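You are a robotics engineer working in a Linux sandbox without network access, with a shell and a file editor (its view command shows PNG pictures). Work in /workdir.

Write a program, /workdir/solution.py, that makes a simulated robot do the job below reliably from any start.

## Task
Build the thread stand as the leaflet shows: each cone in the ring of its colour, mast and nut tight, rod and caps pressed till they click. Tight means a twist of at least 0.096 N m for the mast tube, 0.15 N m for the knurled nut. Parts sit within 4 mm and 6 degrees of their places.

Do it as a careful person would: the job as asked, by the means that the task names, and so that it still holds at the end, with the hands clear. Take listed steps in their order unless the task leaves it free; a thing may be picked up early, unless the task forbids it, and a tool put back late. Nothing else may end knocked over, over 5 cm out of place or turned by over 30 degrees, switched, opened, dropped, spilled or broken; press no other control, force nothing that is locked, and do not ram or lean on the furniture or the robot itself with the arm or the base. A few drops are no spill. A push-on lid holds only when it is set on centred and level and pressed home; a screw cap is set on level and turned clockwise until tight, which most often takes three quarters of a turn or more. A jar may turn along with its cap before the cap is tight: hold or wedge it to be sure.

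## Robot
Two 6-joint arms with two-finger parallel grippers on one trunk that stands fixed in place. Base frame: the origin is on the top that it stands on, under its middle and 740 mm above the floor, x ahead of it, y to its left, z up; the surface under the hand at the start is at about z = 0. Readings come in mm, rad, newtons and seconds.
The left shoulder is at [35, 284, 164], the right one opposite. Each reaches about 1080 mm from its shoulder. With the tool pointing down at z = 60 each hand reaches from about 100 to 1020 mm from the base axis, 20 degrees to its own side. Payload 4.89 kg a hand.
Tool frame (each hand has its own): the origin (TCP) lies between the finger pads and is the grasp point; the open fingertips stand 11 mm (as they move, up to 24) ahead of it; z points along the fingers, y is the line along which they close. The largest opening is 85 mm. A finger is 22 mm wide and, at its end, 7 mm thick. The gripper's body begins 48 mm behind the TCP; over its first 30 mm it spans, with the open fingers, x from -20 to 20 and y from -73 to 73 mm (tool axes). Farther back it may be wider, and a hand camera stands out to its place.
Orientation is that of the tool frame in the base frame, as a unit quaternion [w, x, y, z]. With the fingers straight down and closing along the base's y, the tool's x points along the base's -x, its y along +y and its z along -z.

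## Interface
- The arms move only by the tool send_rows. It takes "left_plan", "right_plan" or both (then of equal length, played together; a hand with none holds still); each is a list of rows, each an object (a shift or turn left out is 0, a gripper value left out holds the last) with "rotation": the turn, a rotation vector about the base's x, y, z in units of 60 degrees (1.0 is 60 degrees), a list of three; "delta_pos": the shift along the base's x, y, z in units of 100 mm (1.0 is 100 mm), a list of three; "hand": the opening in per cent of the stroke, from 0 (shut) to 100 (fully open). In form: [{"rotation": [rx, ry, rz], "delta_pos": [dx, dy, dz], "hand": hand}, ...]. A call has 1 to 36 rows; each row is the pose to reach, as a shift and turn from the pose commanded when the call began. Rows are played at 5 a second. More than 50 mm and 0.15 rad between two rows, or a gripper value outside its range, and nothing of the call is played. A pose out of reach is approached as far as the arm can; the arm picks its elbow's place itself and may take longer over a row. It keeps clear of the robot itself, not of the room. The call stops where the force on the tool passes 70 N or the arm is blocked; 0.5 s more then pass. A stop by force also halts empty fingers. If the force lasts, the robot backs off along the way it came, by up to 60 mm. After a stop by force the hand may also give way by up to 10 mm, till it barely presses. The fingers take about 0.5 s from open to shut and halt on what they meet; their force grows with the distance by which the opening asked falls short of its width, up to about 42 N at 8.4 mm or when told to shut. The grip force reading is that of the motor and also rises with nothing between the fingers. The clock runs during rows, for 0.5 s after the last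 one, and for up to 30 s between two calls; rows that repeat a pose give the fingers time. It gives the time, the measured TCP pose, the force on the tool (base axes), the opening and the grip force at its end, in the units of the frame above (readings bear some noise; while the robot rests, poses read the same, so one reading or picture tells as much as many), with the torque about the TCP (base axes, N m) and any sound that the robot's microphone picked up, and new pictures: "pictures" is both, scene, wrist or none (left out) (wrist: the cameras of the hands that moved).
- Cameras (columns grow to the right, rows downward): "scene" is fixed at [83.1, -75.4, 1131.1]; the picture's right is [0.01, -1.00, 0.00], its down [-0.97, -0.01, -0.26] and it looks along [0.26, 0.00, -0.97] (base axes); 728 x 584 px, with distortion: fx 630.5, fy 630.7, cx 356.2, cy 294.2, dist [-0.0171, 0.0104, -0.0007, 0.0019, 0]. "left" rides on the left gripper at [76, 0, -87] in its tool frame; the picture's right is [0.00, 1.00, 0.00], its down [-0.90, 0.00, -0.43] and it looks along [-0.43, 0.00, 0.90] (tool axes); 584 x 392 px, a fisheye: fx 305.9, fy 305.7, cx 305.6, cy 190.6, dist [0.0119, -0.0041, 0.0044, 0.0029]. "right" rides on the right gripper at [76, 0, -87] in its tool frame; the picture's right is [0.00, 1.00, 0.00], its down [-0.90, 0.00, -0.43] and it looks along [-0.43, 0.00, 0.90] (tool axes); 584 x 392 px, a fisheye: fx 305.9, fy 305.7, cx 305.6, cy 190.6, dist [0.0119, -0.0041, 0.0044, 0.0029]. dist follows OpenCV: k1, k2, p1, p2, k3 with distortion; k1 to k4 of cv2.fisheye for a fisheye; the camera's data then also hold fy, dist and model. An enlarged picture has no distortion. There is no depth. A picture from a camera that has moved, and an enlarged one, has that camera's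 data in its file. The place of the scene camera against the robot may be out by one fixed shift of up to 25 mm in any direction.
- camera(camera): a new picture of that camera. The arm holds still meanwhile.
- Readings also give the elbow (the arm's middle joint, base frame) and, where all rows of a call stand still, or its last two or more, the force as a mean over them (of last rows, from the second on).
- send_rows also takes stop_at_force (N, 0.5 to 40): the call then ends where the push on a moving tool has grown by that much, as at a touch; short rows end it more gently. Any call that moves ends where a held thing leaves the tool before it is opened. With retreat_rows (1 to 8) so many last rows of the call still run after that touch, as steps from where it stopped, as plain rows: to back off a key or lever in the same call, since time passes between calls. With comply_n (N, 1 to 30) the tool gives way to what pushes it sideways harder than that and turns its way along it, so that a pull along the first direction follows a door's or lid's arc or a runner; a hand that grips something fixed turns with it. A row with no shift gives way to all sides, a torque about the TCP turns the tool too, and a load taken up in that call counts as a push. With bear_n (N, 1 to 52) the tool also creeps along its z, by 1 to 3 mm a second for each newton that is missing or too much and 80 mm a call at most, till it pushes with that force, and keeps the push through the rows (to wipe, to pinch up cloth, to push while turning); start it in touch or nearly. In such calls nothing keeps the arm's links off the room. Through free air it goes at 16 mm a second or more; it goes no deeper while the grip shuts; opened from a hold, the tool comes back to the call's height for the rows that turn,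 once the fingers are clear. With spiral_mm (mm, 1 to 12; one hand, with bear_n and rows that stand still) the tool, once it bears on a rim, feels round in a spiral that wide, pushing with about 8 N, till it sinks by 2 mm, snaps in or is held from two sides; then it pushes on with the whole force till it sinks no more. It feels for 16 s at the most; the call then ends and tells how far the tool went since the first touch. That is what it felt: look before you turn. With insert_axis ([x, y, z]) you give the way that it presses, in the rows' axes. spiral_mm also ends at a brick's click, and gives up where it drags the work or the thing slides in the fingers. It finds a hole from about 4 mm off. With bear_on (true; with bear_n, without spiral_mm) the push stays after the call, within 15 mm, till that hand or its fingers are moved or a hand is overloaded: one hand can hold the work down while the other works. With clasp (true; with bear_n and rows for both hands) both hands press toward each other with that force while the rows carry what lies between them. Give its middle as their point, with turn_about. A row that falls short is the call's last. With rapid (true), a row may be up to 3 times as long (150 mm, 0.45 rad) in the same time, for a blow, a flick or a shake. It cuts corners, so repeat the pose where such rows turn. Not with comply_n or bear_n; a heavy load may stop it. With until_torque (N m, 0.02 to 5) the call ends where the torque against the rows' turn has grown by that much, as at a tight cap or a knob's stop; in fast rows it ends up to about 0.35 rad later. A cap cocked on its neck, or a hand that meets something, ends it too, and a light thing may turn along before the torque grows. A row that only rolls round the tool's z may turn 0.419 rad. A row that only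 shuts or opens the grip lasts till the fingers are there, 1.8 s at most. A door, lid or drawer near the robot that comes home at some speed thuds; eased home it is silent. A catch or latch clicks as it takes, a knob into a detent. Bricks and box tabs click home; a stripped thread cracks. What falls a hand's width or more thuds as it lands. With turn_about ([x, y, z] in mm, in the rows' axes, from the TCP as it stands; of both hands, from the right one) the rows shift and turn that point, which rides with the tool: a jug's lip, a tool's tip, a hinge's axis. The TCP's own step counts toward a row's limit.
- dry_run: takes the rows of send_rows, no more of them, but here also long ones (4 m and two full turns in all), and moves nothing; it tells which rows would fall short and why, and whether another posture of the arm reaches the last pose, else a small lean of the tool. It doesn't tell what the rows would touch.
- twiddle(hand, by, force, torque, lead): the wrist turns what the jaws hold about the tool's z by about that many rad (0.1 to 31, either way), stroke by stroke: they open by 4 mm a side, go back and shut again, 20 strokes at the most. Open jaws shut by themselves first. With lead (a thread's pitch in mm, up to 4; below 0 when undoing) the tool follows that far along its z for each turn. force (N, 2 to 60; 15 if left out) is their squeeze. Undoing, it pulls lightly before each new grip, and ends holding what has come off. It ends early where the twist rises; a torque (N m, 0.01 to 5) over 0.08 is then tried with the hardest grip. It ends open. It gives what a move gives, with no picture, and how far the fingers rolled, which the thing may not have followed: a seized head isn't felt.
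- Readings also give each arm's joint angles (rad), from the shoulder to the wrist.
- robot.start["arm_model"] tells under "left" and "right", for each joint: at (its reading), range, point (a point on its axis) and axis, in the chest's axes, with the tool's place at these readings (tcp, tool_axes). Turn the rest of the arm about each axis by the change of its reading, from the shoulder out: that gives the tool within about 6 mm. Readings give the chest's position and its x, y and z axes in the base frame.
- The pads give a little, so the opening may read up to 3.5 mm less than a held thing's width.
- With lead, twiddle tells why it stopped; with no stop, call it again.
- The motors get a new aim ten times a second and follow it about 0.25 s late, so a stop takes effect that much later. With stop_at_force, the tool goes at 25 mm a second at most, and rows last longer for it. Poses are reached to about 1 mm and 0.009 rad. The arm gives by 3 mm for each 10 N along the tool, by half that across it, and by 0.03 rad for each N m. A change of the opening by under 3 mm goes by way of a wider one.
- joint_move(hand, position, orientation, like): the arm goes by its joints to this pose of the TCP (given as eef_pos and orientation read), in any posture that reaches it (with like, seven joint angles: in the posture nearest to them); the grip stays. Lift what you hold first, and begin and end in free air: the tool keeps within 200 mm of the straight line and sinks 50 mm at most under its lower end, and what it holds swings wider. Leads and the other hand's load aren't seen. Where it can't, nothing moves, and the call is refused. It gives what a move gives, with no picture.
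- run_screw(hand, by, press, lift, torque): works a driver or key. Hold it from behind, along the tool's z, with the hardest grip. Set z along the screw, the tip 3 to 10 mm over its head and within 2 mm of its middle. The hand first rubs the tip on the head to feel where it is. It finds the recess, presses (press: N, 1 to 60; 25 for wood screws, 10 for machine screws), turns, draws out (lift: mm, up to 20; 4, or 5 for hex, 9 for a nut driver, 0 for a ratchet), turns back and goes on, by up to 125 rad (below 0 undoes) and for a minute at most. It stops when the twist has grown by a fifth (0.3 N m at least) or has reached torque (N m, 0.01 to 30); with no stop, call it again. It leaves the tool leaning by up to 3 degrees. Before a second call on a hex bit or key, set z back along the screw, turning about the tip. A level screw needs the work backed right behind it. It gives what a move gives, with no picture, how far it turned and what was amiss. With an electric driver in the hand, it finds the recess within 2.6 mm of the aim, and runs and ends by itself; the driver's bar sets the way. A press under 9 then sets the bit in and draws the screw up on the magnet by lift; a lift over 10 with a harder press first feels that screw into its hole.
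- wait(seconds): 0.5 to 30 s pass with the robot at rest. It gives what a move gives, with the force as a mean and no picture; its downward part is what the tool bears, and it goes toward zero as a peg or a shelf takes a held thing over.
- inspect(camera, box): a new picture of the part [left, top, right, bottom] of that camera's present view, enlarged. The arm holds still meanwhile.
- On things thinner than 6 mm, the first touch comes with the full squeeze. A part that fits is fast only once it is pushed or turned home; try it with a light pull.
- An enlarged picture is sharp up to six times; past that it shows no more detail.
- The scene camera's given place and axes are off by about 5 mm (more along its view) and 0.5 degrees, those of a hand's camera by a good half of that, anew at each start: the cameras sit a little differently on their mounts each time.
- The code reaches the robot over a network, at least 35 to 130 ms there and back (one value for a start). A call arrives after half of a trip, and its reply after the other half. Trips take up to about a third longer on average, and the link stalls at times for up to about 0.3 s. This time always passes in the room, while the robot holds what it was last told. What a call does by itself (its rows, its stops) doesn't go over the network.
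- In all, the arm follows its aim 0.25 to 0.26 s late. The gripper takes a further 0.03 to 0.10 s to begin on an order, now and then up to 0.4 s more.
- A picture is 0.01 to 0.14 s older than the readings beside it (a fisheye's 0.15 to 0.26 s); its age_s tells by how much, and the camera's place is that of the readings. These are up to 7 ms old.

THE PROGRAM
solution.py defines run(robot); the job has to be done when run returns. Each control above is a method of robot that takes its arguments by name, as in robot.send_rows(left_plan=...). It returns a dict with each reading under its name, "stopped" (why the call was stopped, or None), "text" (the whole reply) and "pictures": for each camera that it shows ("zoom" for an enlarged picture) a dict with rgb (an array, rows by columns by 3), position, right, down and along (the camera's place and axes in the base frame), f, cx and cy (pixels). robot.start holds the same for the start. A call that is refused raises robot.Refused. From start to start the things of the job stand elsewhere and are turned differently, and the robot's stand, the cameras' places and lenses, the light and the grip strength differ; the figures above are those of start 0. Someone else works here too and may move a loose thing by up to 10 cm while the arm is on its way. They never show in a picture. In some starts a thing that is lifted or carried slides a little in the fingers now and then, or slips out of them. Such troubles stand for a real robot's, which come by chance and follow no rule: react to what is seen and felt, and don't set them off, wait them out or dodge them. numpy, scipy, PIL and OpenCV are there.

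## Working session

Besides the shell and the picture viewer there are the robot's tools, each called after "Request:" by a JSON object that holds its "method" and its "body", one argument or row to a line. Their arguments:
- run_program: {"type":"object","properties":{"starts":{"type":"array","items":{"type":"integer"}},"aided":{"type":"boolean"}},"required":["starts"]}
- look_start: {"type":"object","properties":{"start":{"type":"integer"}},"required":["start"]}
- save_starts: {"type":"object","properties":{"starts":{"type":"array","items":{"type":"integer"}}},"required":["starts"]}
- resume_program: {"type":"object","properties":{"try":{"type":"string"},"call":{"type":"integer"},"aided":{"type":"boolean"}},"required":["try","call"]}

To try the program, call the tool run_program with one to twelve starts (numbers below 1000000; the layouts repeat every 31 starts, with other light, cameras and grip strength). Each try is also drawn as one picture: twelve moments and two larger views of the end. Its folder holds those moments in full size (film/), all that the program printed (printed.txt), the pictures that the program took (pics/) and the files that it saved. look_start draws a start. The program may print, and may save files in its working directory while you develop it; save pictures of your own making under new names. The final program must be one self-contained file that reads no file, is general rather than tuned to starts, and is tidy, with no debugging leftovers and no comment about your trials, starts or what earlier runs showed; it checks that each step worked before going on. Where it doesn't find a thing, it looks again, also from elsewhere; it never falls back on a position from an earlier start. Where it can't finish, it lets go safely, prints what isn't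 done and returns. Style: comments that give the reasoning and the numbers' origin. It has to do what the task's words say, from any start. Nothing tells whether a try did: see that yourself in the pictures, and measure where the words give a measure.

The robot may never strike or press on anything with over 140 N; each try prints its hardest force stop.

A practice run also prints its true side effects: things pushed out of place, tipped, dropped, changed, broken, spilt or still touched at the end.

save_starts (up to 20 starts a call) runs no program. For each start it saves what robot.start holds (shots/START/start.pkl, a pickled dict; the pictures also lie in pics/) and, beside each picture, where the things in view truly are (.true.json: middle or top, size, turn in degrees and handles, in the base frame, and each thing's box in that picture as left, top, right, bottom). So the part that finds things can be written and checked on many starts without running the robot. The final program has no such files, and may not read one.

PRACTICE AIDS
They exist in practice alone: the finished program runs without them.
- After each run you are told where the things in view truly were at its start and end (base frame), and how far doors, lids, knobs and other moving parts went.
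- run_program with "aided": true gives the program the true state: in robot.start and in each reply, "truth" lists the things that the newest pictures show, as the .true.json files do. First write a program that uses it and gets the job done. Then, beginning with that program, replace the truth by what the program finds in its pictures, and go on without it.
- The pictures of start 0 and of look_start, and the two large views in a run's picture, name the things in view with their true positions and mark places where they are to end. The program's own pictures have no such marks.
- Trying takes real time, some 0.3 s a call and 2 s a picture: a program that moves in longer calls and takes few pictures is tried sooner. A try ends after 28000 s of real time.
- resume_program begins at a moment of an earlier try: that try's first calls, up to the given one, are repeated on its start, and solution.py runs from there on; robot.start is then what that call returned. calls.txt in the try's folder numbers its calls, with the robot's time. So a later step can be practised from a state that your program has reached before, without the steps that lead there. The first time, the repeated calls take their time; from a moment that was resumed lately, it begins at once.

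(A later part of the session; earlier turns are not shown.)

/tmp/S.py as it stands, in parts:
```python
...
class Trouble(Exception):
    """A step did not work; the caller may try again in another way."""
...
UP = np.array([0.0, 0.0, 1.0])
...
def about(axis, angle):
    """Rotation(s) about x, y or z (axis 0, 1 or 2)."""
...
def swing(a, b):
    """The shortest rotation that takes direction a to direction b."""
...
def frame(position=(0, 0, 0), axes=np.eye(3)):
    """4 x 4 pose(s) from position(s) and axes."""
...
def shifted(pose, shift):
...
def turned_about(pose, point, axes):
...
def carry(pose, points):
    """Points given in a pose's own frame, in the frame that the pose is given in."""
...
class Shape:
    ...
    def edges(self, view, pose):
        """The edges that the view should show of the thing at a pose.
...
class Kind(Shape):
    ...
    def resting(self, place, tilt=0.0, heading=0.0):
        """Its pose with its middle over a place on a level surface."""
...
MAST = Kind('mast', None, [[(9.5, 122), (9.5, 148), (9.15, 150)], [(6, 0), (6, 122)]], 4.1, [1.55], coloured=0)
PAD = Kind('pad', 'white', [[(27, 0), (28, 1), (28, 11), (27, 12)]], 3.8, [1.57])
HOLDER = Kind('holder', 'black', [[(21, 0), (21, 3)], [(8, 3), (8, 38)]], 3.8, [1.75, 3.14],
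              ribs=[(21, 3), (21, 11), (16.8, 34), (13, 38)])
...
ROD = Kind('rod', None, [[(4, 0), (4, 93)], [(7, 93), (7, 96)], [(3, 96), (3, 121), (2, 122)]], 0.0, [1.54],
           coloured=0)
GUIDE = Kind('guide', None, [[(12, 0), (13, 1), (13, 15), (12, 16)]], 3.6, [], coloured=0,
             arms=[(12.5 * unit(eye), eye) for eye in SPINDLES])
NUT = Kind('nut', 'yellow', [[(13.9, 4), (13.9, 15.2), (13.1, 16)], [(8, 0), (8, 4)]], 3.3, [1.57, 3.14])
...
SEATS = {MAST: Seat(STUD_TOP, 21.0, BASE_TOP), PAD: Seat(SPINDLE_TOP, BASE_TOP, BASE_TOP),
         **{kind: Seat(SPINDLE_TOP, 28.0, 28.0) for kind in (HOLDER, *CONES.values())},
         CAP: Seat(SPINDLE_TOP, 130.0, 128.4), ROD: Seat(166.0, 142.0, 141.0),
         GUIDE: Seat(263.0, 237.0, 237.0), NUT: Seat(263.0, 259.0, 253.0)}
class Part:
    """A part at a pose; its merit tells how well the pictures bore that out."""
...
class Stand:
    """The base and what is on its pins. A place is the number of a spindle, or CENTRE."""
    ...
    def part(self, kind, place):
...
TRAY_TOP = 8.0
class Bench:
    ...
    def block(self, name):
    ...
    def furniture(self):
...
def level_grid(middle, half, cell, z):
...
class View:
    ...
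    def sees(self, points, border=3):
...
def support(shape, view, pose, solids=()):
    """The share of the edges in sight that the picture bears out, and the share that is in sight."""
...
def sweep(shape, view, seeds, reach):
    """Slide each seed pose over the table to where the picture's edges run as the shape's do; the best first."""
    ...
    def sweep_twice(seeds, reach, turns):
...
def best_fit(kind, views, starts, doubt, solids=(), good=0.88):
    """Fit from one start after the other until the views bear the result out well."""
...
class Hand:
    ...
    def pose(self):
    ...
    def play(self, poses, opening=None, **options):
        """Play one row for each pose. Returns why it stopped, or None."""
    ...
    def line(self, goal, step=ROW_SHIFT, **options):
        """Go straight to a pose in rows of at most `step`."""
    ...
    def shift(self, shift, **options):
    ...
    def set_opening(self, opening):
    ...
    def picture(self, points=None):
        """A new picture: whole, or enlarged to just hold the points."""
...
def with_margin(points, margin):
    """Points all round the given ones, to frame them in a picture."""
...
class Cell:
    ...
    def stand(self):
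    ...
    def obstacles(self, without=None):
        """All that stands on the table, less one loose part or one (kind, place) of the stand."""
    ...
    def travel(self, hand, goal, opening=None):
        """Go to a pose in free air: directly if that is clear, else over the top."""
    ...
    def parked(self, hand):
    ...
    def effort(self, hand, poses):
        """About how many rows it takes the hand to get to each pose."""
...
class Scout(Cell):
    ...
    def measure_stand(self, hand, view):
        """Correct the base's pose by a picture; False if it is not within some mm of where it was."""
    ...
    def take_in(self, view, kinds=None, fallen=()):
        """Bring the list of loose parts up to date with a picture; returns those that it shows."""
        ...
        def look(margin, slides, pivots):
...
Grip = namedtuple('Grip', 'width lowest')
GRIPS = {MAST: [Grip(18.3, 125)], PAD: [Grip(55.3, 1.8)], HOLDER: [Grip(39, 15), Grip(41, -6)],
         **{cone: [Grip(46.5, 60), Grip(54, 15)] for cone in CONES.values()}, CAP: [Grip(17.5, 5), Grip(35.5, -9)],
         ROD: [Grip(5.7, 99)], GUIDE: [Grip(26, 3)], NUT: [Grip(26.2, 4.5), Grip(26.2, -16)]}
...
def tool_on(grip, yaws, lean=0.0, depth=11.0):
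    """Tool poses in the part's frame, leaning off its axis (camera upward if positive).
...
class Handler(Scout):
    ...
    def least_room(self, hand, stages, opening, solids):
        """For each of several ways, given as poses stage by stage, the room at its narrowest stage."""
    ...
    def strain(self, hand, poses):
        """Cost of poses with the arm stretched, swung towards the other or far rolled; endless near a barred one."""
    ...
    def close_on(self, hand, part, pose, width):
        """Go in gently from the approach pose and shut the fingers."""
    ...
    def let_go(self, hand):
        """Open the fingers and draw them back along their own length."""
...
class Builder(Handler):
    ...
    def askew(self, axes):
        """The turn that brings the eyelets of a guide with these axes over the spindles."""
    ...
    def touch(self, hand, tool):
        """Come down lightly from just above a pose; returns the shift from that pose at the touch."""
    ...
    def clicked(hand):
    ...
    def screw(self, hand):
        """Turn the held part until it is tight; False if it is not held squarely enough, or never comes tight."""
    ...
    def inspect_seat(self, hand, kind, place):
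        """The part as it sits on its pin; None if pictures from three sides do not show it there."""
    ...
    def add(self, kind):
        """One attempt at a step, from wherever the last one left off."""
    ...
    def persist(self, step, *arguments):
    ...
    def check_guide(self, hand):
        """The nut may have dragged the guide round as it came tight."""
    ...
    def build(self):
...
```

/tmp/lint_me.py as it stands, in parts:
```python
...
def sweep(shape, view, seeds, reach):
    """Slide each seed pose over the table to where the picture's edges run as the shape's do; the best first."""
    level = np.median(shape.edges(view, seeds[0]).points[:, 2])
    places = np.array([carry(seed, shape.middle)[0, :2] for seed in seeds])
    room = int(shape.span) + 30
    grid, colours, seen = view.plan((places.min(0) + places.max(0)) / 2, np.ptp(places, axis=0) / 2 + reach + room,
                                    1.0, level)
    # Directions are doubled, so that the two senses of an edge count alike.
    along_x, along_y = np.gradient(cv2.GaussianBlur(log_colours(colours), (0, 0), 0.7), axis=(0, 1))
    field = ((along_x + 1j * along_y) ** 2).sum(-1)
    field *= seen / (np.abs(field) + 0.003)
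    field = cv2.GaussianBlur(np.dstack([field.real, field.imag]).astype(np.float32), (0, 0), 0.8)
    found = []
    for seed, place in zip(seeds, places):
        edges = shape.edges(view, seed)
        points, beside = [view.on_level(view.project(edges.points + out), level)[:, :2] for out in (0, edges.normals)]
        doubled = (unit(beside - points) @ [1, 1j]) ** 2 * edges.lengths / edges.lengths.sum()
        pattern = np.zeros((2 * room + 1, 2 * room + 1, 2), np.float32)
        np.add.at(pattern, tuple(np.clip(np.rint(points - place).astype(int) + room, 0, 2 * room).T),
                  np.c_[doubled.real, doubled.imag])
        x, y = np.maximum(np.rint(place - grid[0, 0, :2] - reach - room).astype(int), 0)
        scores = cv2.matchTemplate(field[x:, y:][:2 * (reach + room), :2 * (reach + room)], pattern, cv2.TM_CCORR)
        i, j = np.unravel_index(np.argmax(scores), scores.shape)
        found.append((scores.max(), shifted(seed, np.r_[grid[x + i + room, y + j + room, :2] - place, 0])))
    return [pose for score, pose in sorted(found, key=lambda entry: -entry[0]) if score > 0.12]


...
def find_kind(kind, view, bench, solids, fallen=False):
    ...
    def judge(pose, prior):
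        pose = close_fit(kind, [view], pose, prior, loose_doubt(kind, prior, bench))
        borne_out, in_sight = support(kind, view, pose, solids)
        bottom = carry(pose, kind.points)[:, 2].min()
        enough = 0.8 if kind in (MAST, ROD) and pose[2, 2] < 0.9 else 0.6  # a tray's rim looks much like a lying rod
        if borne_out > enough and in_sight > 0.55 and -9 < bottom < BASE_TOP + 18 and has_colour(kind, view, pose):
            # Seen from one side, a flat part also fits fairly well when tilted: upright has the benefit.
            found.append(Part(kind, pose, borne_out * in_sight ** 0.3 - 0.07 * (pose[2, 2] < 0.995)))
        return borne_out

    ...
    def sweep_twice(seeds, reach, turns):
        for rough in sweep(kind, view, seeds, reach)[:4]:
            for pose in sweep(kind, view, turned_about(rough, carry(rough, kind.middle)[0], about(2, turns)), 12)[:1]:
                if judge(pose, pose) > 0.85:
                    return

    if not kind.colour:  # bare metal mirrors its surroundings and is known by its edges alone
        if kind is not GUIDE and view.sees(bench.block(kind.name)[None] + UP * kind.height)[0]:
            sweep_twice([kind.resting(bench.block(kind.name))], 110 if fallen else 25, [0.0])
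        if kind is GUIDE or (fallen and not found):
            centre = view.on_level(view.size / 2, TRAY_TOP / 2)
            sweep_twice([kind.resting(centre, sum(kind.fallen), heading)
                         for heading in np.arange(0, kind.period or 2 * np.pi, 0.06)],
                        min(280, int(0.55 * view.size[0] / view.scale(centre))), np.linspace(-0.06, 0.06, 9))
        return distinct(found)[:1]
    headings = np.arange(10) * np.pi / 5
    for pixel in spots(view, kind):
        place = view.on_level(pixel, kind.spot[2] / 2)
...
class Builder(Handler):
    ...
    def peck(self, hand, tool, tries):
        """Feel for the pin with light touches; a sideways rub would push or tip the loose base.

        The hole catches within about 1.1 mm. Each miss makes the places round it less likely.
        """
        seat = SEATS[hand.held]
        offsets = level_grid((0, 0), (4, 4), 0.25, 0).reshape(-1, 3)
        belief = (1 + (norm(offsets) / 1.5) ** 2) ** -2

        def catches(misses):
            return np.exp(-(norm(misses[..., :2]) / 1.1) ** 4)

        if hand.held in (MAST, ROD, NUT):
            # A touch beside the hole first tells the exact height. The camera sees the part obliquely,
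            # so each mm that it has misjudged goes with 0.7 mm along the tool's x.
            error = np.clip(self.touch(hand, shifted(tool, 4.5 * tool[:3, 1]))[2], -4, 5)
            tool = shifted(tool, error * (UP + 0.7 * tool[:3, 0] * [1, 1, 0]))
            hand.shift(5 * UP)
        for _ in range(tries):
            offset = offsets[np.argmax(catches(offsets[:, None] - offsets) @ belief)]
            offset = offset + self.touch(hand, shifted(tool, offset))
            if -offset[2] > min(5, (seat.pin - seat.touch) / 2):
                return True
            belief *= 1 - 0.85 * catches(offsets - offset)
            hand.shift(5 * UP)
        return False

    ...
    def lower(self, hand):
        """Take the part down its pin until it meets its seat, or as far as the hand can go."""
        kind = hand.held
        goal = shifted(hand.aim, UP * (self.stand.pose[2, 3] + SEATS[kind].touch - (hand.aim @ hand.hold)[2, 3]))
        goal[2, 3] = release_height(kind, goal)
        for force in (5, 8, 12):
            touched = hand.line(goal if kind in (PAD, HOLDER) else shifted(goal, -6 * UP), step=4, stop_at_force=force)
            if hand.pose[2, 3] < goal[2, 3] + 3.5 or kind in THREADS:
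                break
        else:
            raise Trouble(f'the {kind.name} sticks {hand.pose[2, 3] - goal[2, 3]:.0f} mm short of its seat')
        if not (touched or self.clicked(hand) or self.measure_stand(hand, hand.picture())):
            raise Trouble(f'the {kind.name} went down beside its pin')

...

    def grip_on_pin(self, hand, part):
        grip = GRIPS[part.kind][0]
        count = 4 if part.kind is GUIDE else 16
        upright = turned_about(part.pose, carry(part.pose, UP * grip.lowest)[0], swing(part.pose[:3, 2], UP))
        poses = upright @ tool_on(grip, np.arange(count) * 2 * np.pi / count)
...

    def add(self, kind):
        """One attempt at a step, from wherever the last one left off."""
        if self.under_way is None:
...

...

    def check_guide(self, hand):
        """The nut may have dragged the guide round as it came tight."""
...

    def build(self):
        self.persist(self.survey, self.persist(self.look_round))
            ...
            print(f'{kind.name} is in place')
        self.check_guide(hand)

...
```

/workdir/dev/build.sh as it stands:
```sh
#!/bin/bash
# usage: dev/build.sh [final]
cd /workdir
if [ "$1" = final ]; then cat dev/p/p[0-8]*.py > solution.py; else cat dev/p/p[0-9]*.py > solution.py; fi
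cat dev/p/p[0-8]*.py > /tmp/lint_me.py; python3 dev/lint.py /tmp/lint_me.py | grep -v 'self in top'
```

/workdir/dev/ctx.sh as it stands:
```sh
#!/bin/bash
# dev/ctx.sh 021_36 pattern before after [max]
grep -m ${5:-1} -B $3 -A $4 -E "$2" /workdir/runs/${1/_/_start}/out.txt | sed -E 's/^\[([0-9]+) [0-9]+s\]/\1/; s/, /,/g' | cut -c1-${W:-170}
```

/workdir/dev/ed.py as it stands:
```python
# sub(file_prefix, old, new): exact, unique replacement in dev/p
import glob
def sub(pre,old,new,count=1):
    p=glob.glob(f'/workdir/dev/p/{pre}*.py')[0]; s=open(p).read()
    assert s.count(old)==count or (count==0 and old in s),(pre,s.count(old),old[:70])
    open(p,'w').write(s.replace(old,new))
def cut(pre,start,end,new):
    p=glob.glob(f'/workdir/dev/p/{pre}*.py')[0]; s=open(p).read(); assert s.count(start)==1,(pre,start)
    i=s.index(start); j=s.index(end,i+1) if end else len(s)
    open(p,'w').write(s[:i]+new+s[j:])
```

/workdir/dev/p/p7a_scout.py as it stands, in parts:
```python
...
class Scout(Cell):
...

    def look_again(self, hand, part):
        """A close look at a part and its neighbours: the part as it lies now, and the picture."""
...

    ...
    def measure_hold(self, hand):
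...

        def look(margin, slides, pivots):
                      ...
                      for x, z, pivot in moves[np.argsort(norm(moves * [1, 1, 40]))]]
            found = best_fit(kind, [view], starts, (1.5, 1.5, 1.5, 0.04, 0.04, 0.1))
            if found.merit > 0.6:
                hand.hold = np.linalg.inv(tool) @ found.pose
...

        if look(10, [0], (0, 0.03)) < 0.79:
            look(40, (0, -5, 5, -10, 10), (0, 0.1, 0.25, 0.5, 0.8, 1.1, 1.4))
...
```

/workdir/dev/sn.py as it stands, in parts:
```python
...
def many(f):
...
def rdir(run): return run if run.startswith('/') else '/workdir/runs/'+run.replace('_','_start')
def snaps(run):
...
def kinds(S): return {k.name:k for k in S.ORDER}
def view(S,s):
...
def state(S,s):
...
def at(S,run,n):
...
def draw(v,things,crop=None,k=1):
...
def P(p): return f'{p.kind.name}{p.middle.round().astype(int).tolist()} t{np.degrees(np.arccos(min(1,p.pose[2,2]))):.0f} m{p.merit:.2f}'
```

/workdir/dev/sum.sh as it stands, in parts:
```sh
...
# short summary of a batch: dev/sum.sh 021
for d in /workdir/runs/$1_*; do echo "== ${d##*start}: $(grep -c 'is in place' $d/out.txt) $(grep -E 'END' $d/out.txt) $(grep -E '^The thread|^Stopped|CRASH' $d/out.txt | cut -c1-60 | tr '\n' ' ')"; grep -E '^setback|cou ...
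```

```bash
cd /workdir; F='s/^\[([0-9]+) [0-9]+s\]/\1/; s/, /,/g'; for s in 67 93 60 48 90; do echo "== $s"; awk '/cap is in place/{n++} n>=4' runs/023_start$s/out.txt | sed '/rod is in place/q' | grep -vE "plan_grasp None|fit_base|search|line F4|measure_pin" | sed -E "$F" | cut -c1-105 | head -$([ $s = 67 -o $s = 48 -o $s = 90 ] && echo 9 || echo 27) | tail -n +2; done; tail -12 runs/023_start50/out.txt | sed -E "$F" | cut -c1-110 | grep -E "inspect|Stopped"
```

```text
== 67
801 plan_grasp rod right c4 lean1 open26 direct=True 
805 take_in guide[448,-136,13] t0 m0.77 
setback: the rod is no longer where it was
809 take_in guide[447,-137,14] t0 m0.90; rod[466,-244,69] t1 m0.84 
809 plan_grasp rod right c3 lean1 open26 direct=True 
813 take_in guide[447,-135,13] t1 m0.80 
setback: the rod is no longer where it was
818 take_in guide[447,-137,14] t0 m0.91; rod[466,-244,69] t1 m0.85 
== 93
833 plan_grasp rod right c4 lean1 open26 direct=True 
837 take_in  
setback: the rod is no longer where it was
842 take_in rod[468,-394,69] t1 m0.82 
842 plan_grasp rod right c4 lean1 open26 direct=True 
846 take_in rod[471,-395,69] t2 m0.83 
846 plan_grasp rod right c2 lean2 open26 direct=True 
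851 pin_down rod[468,-394,72] t1 m0.86 d[-3.0,0.7,2.6] 
851 plan_grasp rod right c3 lean1 open26 direct=True 
855 line F8 free short[-0.5,0.1,-0.9] F[0.9,-0.4,0.2] 
857 close_on rod w5.6 off[-0.6,0.1,-0.8] F[-0.1,-0.1,0.7] 
866 measure_hold m0.93 foot[-52.1,0.0,113.5] d[-51.9,0.0,-9.4] axis[28.6,0.6] 
871 measure_hold m0.92 foot[-52.1,-0.1,113.5] d[0.0,-0.1,-0.0] axis[28.6,0.6] 
883 peck rod True foot-top[2.3,-0.9,-16.6] 
884 line F5 free short[-0.1,0.2,0.1] F[0.8,-0.6,0.2] foot z136.5 w5.6 
892 HEARD thud Fz -0.1 0.3
893 press False 
905 inspect_seat None m0.22 
setback: the rod is not on its pin
909 take_in guide[136,-163,12] t0 m0.93 
913 take_in guide[135,-162,12] t0 m0.91 
920 take_in nut[302,151,16] t7 m0.87; rod[511,296,10] t85 m0.74 
920 plan_grasp rod left c80 lean10 open26 direct=True 
920 plan_grasp rod left c77 lean5 open26 direct=True 
920 plan_grasp rod left c76 lean5 open26 direct=True 
920 plan_grasp rod left c74 lean10 open26 direct=True 
== 60
849 plan_grasp rod right c4 lean1 open26 direct=True 
853 take_in guide[398,-188,13] t1 m0.77; rod[419,-297,69] t2 m0.74 
853 plan_grasp rod right c1 lean2 open26 direct=True 
858 pin_down rod[419,-297,67] t1 m0.84 d[-0.0,0.1,-2.3] 
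858 plan_grasp rod right c0 lean1 open26 direct=True 
862 line F8 free short[0.7,-0.2,-0.1] F[-0.2,-0.6,-0.4] 
864 close_on rod w5.4 off[0.7,-0.2,0.0] F[1.0,0.1,0.0] 
866 STOPPED send_rows stopped in row 7 (right hand): the held thing left the tool; the commanded pose is 
setback: the rod slipped out of the fingers
871 take_in rod[417,-297,69] t1 m0.92; guide[397,-188,13] t0 m0.89 
871 plan_grasp rod right c5 lean1 open26 direct=True 
875 take_in rod[417,-296,69] t1 m0.85 
875 plan_grasp rod right c3 lean1 open26 direct=True 
879 pin_down rod[417,-296,70] t0 m0.89 d[0.1,0.1,0.9] 
879 plan_grasp rod right c2 lean0 open26 direct=True 
883 line F8 free short[-0.5,-0.6,-0.5] F[-0.4,0.7,-0.1] 
885 close_on rod w5.4 off[-0.5,-0.6,-0.4] F[0.2,0.1,-0.1] 
893 measure_hold m0.89 foot[-50.0,-2.0,117.1] d[-50.7,-2.0,-6.2] axis[27.8,0.5] 
898 measure_hold m0.90 foot[-49.8,-0.1,117.5] d[0.3,1.9,0.4] axis[27.7,-0.4] 
909 peck rod True foot-top[2.8,0.3,-15.6] 
910 line F5 free short[0.2,0.2,0.0] F[-0.6,0.0,-0.4] foot z136.6 w5.4 
919 press False 
932 inspect_seat None m0.33 
setback: the rod is not on its pin
937 take_in guide[398,-190,13] t0 m0.88; nut[163,61,8] t1 m0.77 
941 take_in guide[397,-188,14] t0 m0.85; rod[286,-405,10] t80 m0.76 
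== 48
794 plan_grasp rod right c4 lean1 open26 direct=True 
799 take_in guide[448,-85,13] t1 m0.81 
setback: the rod is no longer where it was
803 take_in guide[447,-86,13] t0 m0.90; rod[422,44,10] t85 m0.74 
803 plan_grasp guide right c8 lean0 open46 direct=False 
808 take_in guide[446,-87,14] t0 m0.80 
808 plan_grasp guide right c5 lean0 open46 direct=False 
813 pin_down guide[446,-86,16] t0 m0.83 d[-0.2,0.1,2.0] 
== 90
1117 plan_grasp rod left c4 lean1 open26 direct=True 
1122 take_in guide[384,-6,13] t0 m0.77 
setback: the rod is no longer where it was
1128 take_in guide[384,-7,14] t0 m0.88; rod[407,-114,69] t1 m0.81 
1128 plan_grasp rod left c8 lean1 open26 direct=True 
1135 take_in rod[407,-114,69] t2 m0.86; guide[384,-7,13] t0 m0.78 
1135 plan_grasp rod left c2 lean2 open26 direct=True 
1140 pin_down rod[407,-114,68] t0 m0.92 d[-0.8,0.3,-1.2] 
932 inspect_seat nut[267,-68,262] t1 m0.96 m0.96 d[-0.1,0.1,0.5] yaw0.7 
936 inspect_seat guide[266,-67,246] t1 m0.80 m0.80 d[-0.3,0.1,0.7] yaw-11.1 
Stopped: the guide's eyelets are not over the spindles. Not in place: guide
```

```bash
cd /workdir; export OMP_NUM_THREADS=1 OPENBLAS_NUM_THREADS=1; python3 dev/calls.py 023_93 856 863 v | cut -c1-150; grep -E "inspect_seat guide|twiddle .*z 2" runs/023_start50/out.txt | cut -c1-120; for s in 72 86 90 47 48 40 51 52; do grep -E "inspect_seat guide" runs/023_start$s/out.txt | grep -oE "yaw.*" | tr '\n' ' '; echo -n "| "; done; python3 dev/show.py 340 4 023_67:805-,813- 023_93:837-,866+,920+ 023_90:1122- 023_60:941+ 023_48:803+
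```

```text
856 send_rows r (1, array([0., 0., 0.]), 0.0)  [466.3, -393.9, 133.5] [-0.5, -0.1, 0.2] 5.6 [-0.27 -0.11  2.25  2.15  1.58  0.73] 
857 send_rows r (1, array([0., 0., 0.]), 0.0)  [466.3, -393.8, 133.5] [-0.1, -0.1, 0.7] 5.6 [-0.27 -0.11  2.25  2.15  1.58  0.73] 
858 dry_run r (5, array([  0. ,   0. , 106.5]), None)      every row is in reach
859 send_rows r (6, array([  0. ,   0. , 106.5]), None)  [466.5, -395.1, 240.2] [-0.2, 0.0, -0.5] 5.6 [-0.27 -0.23  2.05  1.83  1.58  0.73] 
860 dry_run r (10, array([-59.7, 301.6,  68.8]), None)      every row is in reach
861 dry_run r (12, array([-59.7, 301.6,  68.8]), None)      every row is in reach
862 send_rows r (12, array([-59.7, 301.6,  68.8]), None)  [407.6, -92.1, 308.8] [-0.5, -0.3, -0.7] 5.6 [ 0.47 -0.07  1.74  1.66  1.57  0.99] 
863 wait r None {'seconds': 0.5} [407.6, -92.2, 308.6] [0.2, -0.1, -0.9] 5.6 [ 0.47 -0.07  1.74  1.67  1.57  0.99] 
[860 1075s] inspect_seat guide[266, -69, 245] t1 m0.91 m0.91 d[-0.2, -0.4, -0.6] yaw-1.5 
[922 1203s] twiddle {'fingers rolled': 12.566, 'strokes': 6} z 285.4 M [-0.02, 0.02, 0.03]
[923 1254s] twiddle {'fingers rolled': 12.566, 'strokes': 6} z 284.3 M [-0.01, 0.0, -0.02]
[924 1304s] twiddle {'fingers rolled': 12.566, 'strokes': 6} z 283.0 M [0.0, -0.03, 0.0]
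[925 1316s] twiddle {'fingers rolled': 0.367, 'strokes': 2} z 283.2 M [-0.02, 0.01, 0.03]
[936 1327s] inspect_seat guide[266, -67, 246] t1 m0.80 m0.80 d[-0.3, 0.1, 0.7] yaw-11.1 
yaw-2.1  yaw1.3  | yaw-2.5  yaw-0.2  | yaw-1.6  yaw-0.8  | yaw-2.2  yaw0.1  | yaw-1.2  yaw1.6  | yaw-1.6  yaw-2.4 (cpu 7) | yaw-0.8  yaw1.2  | yaw-0.7  yaw0.4 (cpu 8) | 
```

View /tmp/m.png

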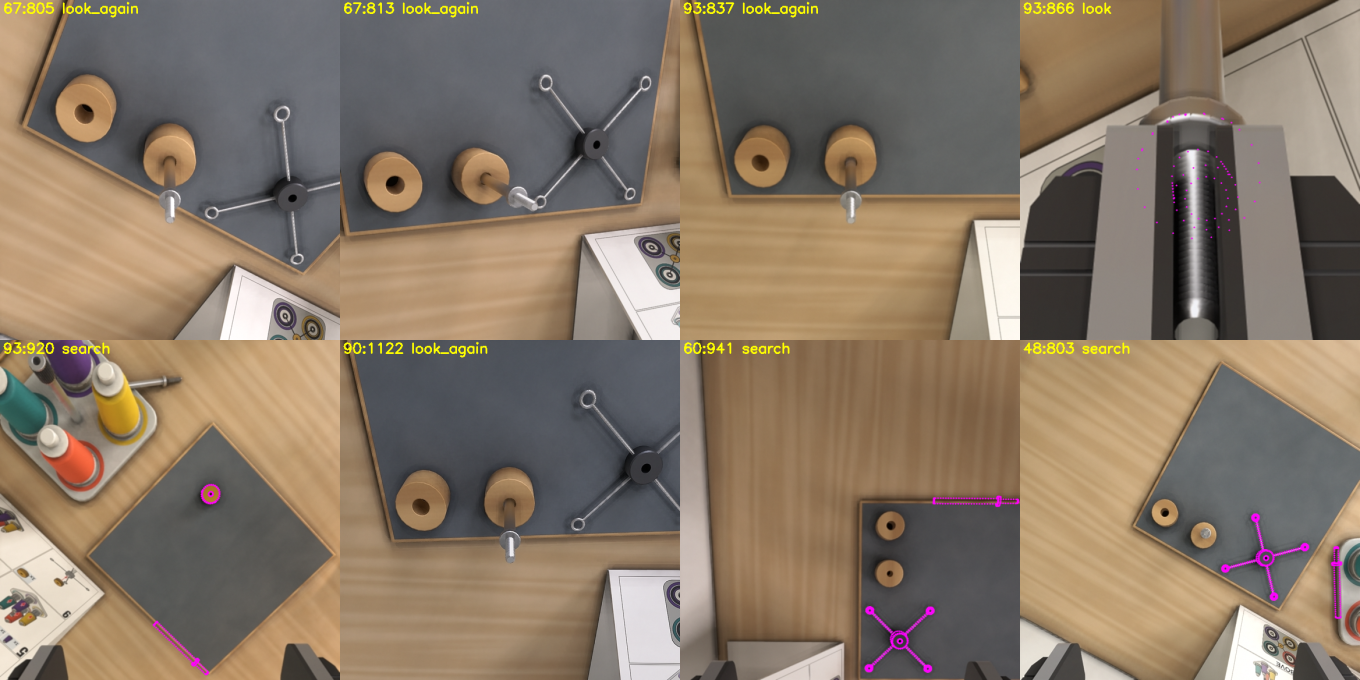

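```bash
cd /workdir/dev; export OMP_NUM_THREADS=1 OPENBLAS_NUM_THREADS=1; cat > /tmp/t7.py <<'EOF'
import sys; sys.path.insert(0,'/workdir/dev')
from sn import *
S=build(); K=kinds(S)
cf=S.close_fit
def f(kind,views,pose,prior,*a,**k):
    r=cf(kind,views,pose,prior,*a,**k)
    if r[2,2]>.9: print('   ',P(S.Part(kind,pose)),P(S.Part(kind,r)),np.round(S.support(kind,v,r,b.bench.furniture()),2))
    return r
S.close_fit=f
for run,n in (('023_67',805),('023_67',813),('023_93',837),('023_90',1122),('023_48',799),('023_48',803)):
    s,v,b,h=at(S,run,n); print(run,n,b.bench.block('rod')); b.take_in(v,[S.ROD],[S.ROD])
# the way that the rod took
for run,n,m in (('023_93',862,851),('023_60',None,879)):
    C=many(rdir(run)+'/calls.pkl'); s,v,b,h=at(S,run,m)
    c=[c for c in C if c[0]>m and c[1]=='send_rows' and len(c[2]['right_plan'])>8 and 'stop_at_force' not in c[2]][0]
    p0=np.array([q for q in C if q[0]<c[0] and q[1]=='send_rows'][-1][3]['right_eef_pos'])
    print(run,c[0],b.stand.pose[:3,3].round(),[(p0+100*np.array(r['delta_pos'])-[0,0,123]).round().astype(int).tolist() for r in c[2]['right_plan']])
EOF
python3 /tmp/t7.py
```

```text
023_67 805 [ 469. -244.    8.]
    rod[413, -184, 69] t0 m1.00 rod[412, -186, 69] t2 m1.00 [0.35 1.  ]
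023_67 813 [ 469. -244.    8.]
    rod[511, -134, 69] t0 m1.00 rod[511, -133, 69] t1 m1.00 [0.48 1.  ]
023_93 837 [ 469. -394.    8.]
    rod[526, -297, 69] t0 m1.00 rod[526, -296, 69] t2 m1.00 [0.33 1.  ]
023_90 1122 [ 409. -118.    8.]
    rod[476, -32, 69] t0 m1.00 rod[476, -32, 69] t1 m1.00 [0.38 1.  ]
023_48 799 [ 469. -193.    8.]
023_48 803 [ 469. -193.    8.]
    rod[470, -255, 69] t0 m1.00 rod[470, -256, 69] t1 m1.00 [0.3  0.77]Traceback (most recent call last):
  File "/tmp/t7.py", line 15, in <module>
    c=[c for c in C if c[0]>m and c[1]=='send_rows' and len(c[2]['right_plan'])>8 and 'stop_at_force' not in c[2]][0]
                                                            ~~~~^^^^^^^^^^^^^^
KeyError: 'right_plan'
```

```bash
cd /workdir/dev; export OMP_NUM_THREADS=1 OPENBLAS_NUM_THREADS=1; sed -i "s/len(c\[2\]\['right_plan'\])>8/len(c[2].get('right_plan',[]))>8/; s/^for run,n in (('023_67',805).*/for run,n in ():/" /tmp/t7.py; python3 /tmp/t7.py; cd ..; W=130 dev/ctx.sh 023_93 "peck rod True" 4 0;  W=130 dev/ctx.sh 023_60 "peck rod True" 4 0; python3 dev/calls.py 023_93 859 862 | cut -c1-100; python3 dev/show.py 340 4 023_93:864-,871+,873+,886- 023_60:898+,899+,900+,912-
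```

```text
023_93 862 [369. -70.   1.] [[468, -395, 136], [467, -395, 173], [470, -371, 187], [473, -334, 187], [472, -297, 188], [468, -260, 188], [461, -224, 188], [451, -188, 188], [437, -153, 187], [421, -119, 187], [411, -100, 186], [407, -93, 186]]
023_60 889 [331.  37.   1.] [[422, -280, 124], [428, -246, 135], [432, -211, 145], [432, -175, 154], [429, -140, 162], [423, -105, 169], [414, -70, 175], [402, -36, 180], [387, -3, 184], [377, 17, 186], [373, 23, 187]]
872 fit_base 1v s0.94 d[0.4,0.4,-0.3] 
873 measure_pin place 4 d[0.0,0.0,0.0] 
878 line F4 free short[-0.3,-0.2,-0.3] F[-0.5,0.1,0.2] foot z154.2 w5.6 
883 line F4 free short[0.1,0.2,-0.6] F[-0.1,-0.2,-0.7] foot z149.8 w5.6 
883 peck rod True foot-top[2.3,-0.9,-16.6] 
899 fit_base 1v s0.94 d[-0.1,-0.2,0.0] 
900 measure_pin place 4 d[0.0,0.0,0.0] 
904 line F4 free short[-0.2,0.4,-0.2] F[0.9,-0.2,-1.1] foot z154.3 w5.4 
909 line F4 free short[0.4,0.4,0.4] F[-0.2,0.0,0.9] foot z151.0 w5.4 
909 peck rod True foot-top[2.8,0.3,-15.6] 
859 send_rows r (6, array([  0. ,   0. , 106.5]), None)  [466.5, -395.1, 240.2] [-0.2, 0.0, -0.5] 5.
860 dry_run r (10, array([-59.7, 301.6,  68.8]), None)      every row is in reach
861 dry_run r (12, array([-59.7, 301.6,  68.8]), None)      every row is in reach
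862 send_rows r (12, array([-59.7, 301.6,  68.8]), None)  [407.6, -92.1, 308.8] [-0.5, -0.3, -0.7] 5
```

View /tmp/m.png

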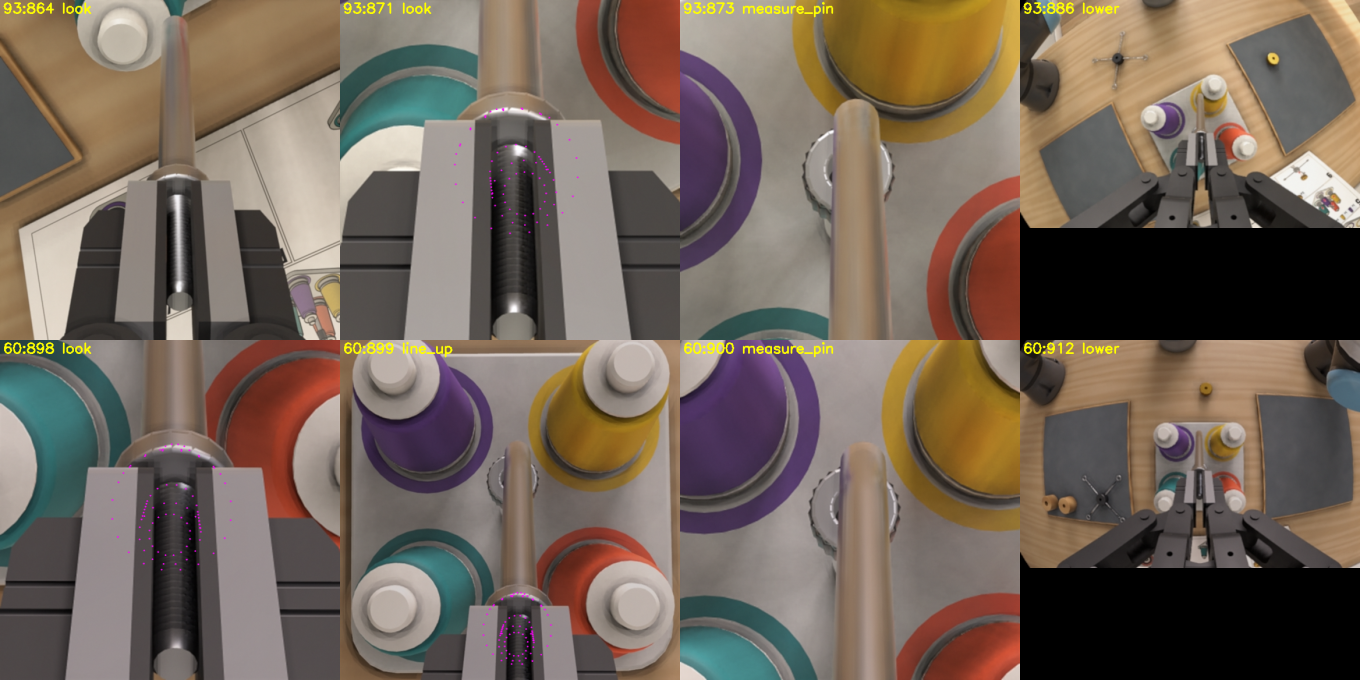

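```bash
cd /workdir/dev; export OMP_NUM_THREADS=1 OPENBLAS_NUM_THREADS=1; cat > /tmp/t8.py <<'EOF'
import sys; sys.path.insert(0,'/workdir/dev')
from sn import *
for run in ['023_50','023_40','023_51','023_72','023_86','023_52']:
    o=[]; last={}
    for s in snaps(run):
        for t in s['truth'] or []:
            if t['centre'][2]>85 and any(w in t['name'] for w in ('mast','rod','guide','nut')) and s['who']=='inspect_seat' and last.get(t['name'])!=t['yaw']:
                last[t['name']]=t['yaw']; o.append(f"{s['n']}:{t['name'].split()[-1]} {t['yaw']:.0f}")
    print(run,' '.join(o))
for c in many(rdir('023_50')+'/calls.pkl'):
    if c[1]=='twiddle': print(c[0],c[3].get('fingers rolled'),c[3].get('strokes'),c[3]['stopped'])
EOF
python3 /tmp/t8.py
```

```text
023_50 860:guide 107 932:guide 98
023_40 887:guide -104
023_51 882:guide 88 958:guide 90
023_72 946:guide -93 989:guide -90
023_86 967:guide 89 1013:guide 91
023_52 360:tube 146 1018:guide 2 1068:guide 4
131 12.566 6 None
132 11.746 7 the twist at the wrist rose to the torque asked for
922 12.566 6 None
923 12.566 6 None
924 12.566 6 None
925 0.367 2 the twist at the wrist rose to the torque asked for
```

```bash
cd /workdir/dev; export OMP_NUM_THREADS=1 OPENBLAS_NUM_THREADS=1; cat > /tmp/e3.py <<'EOF'
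import sys; sys.path.insert(0,'/workdir/dev')
from ed import *
sub('p7a','''            found = best_fit(kind, [view], starts, (1.5, 1.5, 1.5, 0.04, 0.04, 0.1))
''','''            # Pointing away from the camera, a part would show so few edges that any picture bears them out.
            shown = [edges.lengths @ view.sees(edges.points) for edges in (kind.edges(view, pose) for pose in starts)]
            starts = [pose for pose, length in zip(starts, shown) if length >= 0.5 * shown[0]]
            found = best_fit(kind, [view], starts, (1.5, 1.5, 1.5, 0.04, 0.04, 0.1))
''')
sub('p7a','if look(10, [0], (0, 0.03)) < 0.79:','if look(10, [0], (0, 0.03)) < (0.79 if kind.colour else 0.74):')
sub('p8','''            error = np.clip(self.touch(hand, shifted(tool, 4.5 * tool[:3, 1]))[2], -4, 5)
''','''            error = self.touch(hand, shifted(tool, 4.5 * tool[:3, 1]))[2]
            if error < -6.5:
                return False
''')
sub('p8','''        goal = shifted(hand.aim, UP * (self.stand.pose[2, 3] + SEATS[kind].touch - (hand.aim @ hand.hold)[2, 3]))
''','''        way = self.stand.pose[2, 3] + SEATS[kind].touch - (hand.aim @ hand.hold)[2, 3]
        goal = shifted(hand.aim, UP * min(way, 0))
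''')
sub('p8','''        if not (touched or self.clicked(hand) or self.measure_stand(hand, hand.picture())):
''','''        if kind in (PAD, HOLDER, GUIDE):  # two stop short of their seat, and the third may slide up in the fingers
            touched = touched or self.measure_stand(hand, hand.picture())
        if not (touched or self.clicked(hand)):
''')
cut('p8','    def grip_on_pin(self','    def add(self','''    def hover_over(self, hand, poses, opening):
        """Go to a point above the handiest of the poses; returns that pose."""
        room = self.least_room(hand, [poses, shifted(poses, 60 * UP)], opening,
                               self.obstacles() + self.parked(hand.other))
        pose = poses[np.argmin(self.effort(hand, poses) + self.strain(hand, poses) + 5 * np.maximum(8 - room, 0))]
        self.travel(hand, shifted(pose, 60 * UP), opening)
        return pose

    def grip_on_pin(self, hand, part):
        grip = GRIPS[part.kind][0]
        count = 4 if part.kind is GUIDE else 16
        upright = turned_about(part.pose, carry(part.pose, UP * grip.lowest)[0], swing(part.pose[:3, 2], UP))
        poses = upright @ tool_on(grip, np.arange(count) * 2 * np.pi / count)
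        self.close_on(hand, part, self.hover_over(hand, poses, grip.width + 16), grip.width)

''')
cut('p8','    def check_guide(self','    def build(self','''    def turn_guide(self, hand, guide):
        """Take one of the wires loosely between the fingers and lead it round to its spindle."""
        poses = guide.pose @ tool_on(Grip(4, 0), np.pi / 4 + np.arange(4) * np.pi / 2) @ frame((44, 0, 0))
        if hand.line(self.hover_over(hand, poses, 24), step=5, stop_at_force=5):
            raise Trouble("the fingers met something on their way to the guide's wire")
        hand.width = 4
        hand.set_opening(hand.width)
        turns = about(2, np.linspace(0, self.askew(guide.pose[:3, :3]), 12))
        hand.play(turned_about(hand.aim, guide.middle, turns), stop_at_force=8)
        self.let_go(hand)

    def align_guide(self, hand):
        """The nut may have dragged the guide round. If so, ease the nut, turn the guide and tighten again."""
        for _ in range(10):
            guide, nut = self.inspect_seat(hand, GUIDE, Stand.CENTRE), self.stand.part(NUT, Stand.CENTRE)
            if guide is None:
                break
            aligned = abs(self.askew(guide.pose[:3, :3])) < np.radians(4)  # of the 6 degrees allowed
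            if aligned and self.fast:
                return
            if not (aligned or self.fast):
                self.turn_guide(hand, guide)
                continue
            self.grip_on_pin(hand, nut)
            try:
                if not aligned:
                    hand.line(hand.aim @ frame(axes=about(2, -0.8)))
                self.fast = aligned and self.screw(hand)
            finally:
                self.let_go(hand)
        raise Trouble("the guide is not fixed with its eyelets over the spindles")

''')
sub('p8','self.check_guide(hand)','self.persist(self.align_guide, hand)')
sub('p4','''        i, j = np.unravel_index(np.argmax(scores), scores.shape)
''','''        if abs(seed[2, 2]) < 0.2:  # a long straight rim fits a lying part too, but just as well a bit farther along
            widened, along = ndimage.maximum_filter(scores, 3), 0.7 * shape.span * seed[:2, 2]
            scores -= 0.7 * np.maximum(*[ndimage.shift(widened, way * along, order=0, cval=0.5) for way in (1, -1)])
        i, j = np.unravel_index(np.argmax(scores), scores.shape)
''')
sub('p4','''        enough = 0.8 if kind in (MAST, ROD) and pose[2, 2] < 0.9 else 0.6  # a tray's rim looks much like a lying rod
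''','''        enough = 0.6
        if kind in (MAST, ROD) and pose[2, 2] < 0.9:  # unlike a tray's rim, it fits worse when slid along itself
            enough = max(enough, *(support(kind, view, pose @ frame(way * UP))[0] + 0.15 for way in (-45, 45)))
''')
sub('p4','''        for rough in sweep(kind, view, seeds, reach)[:4]:
            for pose in sweep(kind, view, turned_about(rough, carry(rough, kind.middle)[0], about(2, turns)), 12)[:1]:
''','''        for rough in sweep(kind, view, seeds, reach)[:8]:
            finer = turned_about(rough, carry(rough, kind.middle)[0], about(2, turns))
            for pose in sweep(kind, view, finer, 12 if rough[2, 2] > 0.9 else 60)[:1]:
''')
sub('p4','''            sweep_twice([kind.resting(bench.block(kind.name))], 110 if fallen else 25, [0.0])
''','''            sweep_twice([kind.resting(bench.block(kind.name))], 25, [0.0])
            if fallen and not found:
                places = level_grid(bench.block(kind.name)[:2], (100, 100), 50, TRAY_TOP).reshape(-1, 3)
                sweep_twice([kind.resting(place) for place in places], 27, [0.0])
''')
EOF
python3 /tmp/e3.py && ./build.sh; cat > /tmp/t9.py <<'EOF'
import sys,time; sys.path.insert(0,'/workdir/dev')
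from sn import *
S=build(); K=kinds(S)
for run,lo,hi in (('023_67',805,813),('023_48',799,803),('023_93',905,1100),('023_60',933,1100)):
    o=[]
    for s in snaps(run):
        if lo<=s['n']<=hi and s['who'] in('search','look_again'):
            b,h=state(S,s); t0=time.time(); o.append(f"{s['n']}{s['who'][0]} "+' '.join(P(p) for p in b.take_in(view(S,s),[S.ROD],[S.ROD])))
    print(run,'; '.join(o),time.time()-t0)
s,v,b,h=at(S,'023_93',865)
h.picture=lambda *a:v
ob=S.best_fit; S.best_fit=lambda k,vs,st,*a,**q:(print(len(st)),ob(k,vs,st,*a,good=2))[1]
for p in (0,.1,.25,.5,.8,-.25,-.5):
    e=S.ROD.edges(v,h.pose@S.turned_about(h.hold,S.UP*18,S.about(1,p))); print(p,round(e.lengths@v.sees(e.points)),end='; ')
EOF
python3 /tmp/t9.py; grep -h HEARD ../runs/023_start*/out.txt | awk '{print $4}' | sort | uniq -c
```

```text
long lines: []
023_67 805l rod[469, -244, 69] t2 m0.80; 809s rod[466, -244, 69] t1 m0.84; 813l rod[467, -245, 69] t0 m0.82 0.10480523109436035
023_48 799l rod[469, -193, 69] t2 m0.82; 803s rod[467, -194, 69] t1 m0.87 0.09508991241455078
023_93 909s ; 913s ; 920s ; 924l ; 929s ; 934s rod[260, -25, 10] t90 m0.50; 939s ; 950l ; 960s ; 964l ; 969s ; 974s ; 979l ; 983s ; 988s ; 992l rod[262, -37, 10] t99 m0.80 2.2284996509552
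023_60 937s ; 941s ; 947l ; 954s rod[313, 64, 10] t90 m0.74; 959s rod[314, 65, 10] t90 m0.73; 963s rod[313, 64, 10] t90 m0.72; 967s rod[313, 65, 10] t90 m0.73; 972s ; 976l  2.918457508087158
0 130; 0.1 144; 0.25 166; 0.5 162; 0.8 151; -0.25 86; -0.5 58;      57 snap
      1 thud
```

```bash
cd /workdir/dev; export OMP_NUM_THREADS=1 OPENBLAS_NUM_THREADS=1; cat > /tmp/t10.py <<'EOF'
import sys,time; sys.path.insert(0,'/workdir/dev')
from sn import *
S=build(); ims=[]
for run,n,c in (('023_93',909,(262,-30,10)),('023_93',920,(262,-30,10)),('023_93',934,(262,-30,10)),('023_93',992,(262,-30,10)),('023_60',937,(320,50,20)),('023_60',954,(320,50,20)),('023_60',963,(320,50,20)),('023_60',932,(320,50,20))):
    s,v,b,h=at(S,run,n); r=b.take_in(v,[S.ROD],[S.ROD])
    im=draw(v,[(p.kind,p.pose) for p in r],S.with_margin(np.array([c],float),130),2)
    ims.append(cv2.resize(im,(330,330)) if im.size else np.zeros((330,330,3),np.uint8))
cv2.imwrite('/tmp/m.png',np.vstack([np.hstack(ims[:4]),np.hstack(ims[4:])])[...,::-1])
EOF
python3 /tmp/t10.py; cd ..; W=125 dev/ctx.sh 023_86 "fingers met" 3 0 2;  W=125 dev/ctx.sh 023_40 "fingers met" 3 0; grep -E "pin_down cap|close_on cap" runs/023_start{86,40}/out.txt | cut -d' ' -f3-8 | cut -c1-48 | tr '\n' ';'
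```

```text
643 pin_down cap[419,-392,18] t0 m0.94 d[0.1,0.2,0.9] 
643 plan_grasp cap right c9 lean0 open38 direct=True 
647 line F8 touch short[0.6,0.1,6.8] F[0.5,-0.5,1.1] 
setback: the fingers met something on their way to the cap
--
660 pin_down cap[419,-392,19] t0 m0.91 d[0.1,0.4,1.6] 
660 plan_grasp cap right c9 lean0 open38 direct=True 
664 line F8 touch short[0.2,-0.1,6.2] F[-0.6,-0.5,1.3] 
setback: the fingers met something on their way to the cap
720 pin_down cap[413,-385,18] t0 m0.98 d[-0.0,0.0,0.6] 
720 plan_grasp cap right c0 lean0 open38 direct=True 
724 line F8 touch short[0.4,0.8,5.9] F[0.6,-0.5,-0.8] 
setback: the fingers met something on their way to the cap
pin_down cap[419, -392, 18] t0 m0.94;pin_down cap[419, -392, 19] t0 m0.91;pin_down cap[524, -470, 15] t17 m0.93;close_on cap w17.5 off[0.5, -0.0, -0.7];pin_down cap[419, -392, 18] t0 m0.94;close_on cap w17.5 off[0.0, 0.3, -0.2];pin_down cap[201, -466, 10] t0 m0.96;close_on cap w17.8 off[0.6, -0.3, 0.5];pin_down cap[380, -600, 11] t0 m0.96;close_on cap w18.3 off[0.1, -0.1, -0.0];pin_down cap[419, -239, 17] t0 m0.98;close_on cap w17.5 off[0.3, -0.4, 0.5];pin_down cap[287, -321, 18] t0 m0.98;close_on cap w17.7 off[-0.0, 0.3, 0.1];pin_down cap[413, -385, 18] t0 m0.98;pin_down cap[413, -385, 18] t0 m0.98;close_on cap w17.5 off[0.4, -0.2, -0.2];pin_down cap[141, -504, 11] t5 m0.80;close_on cap w18.1 off[0.2, 0.2, -0.7];
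```

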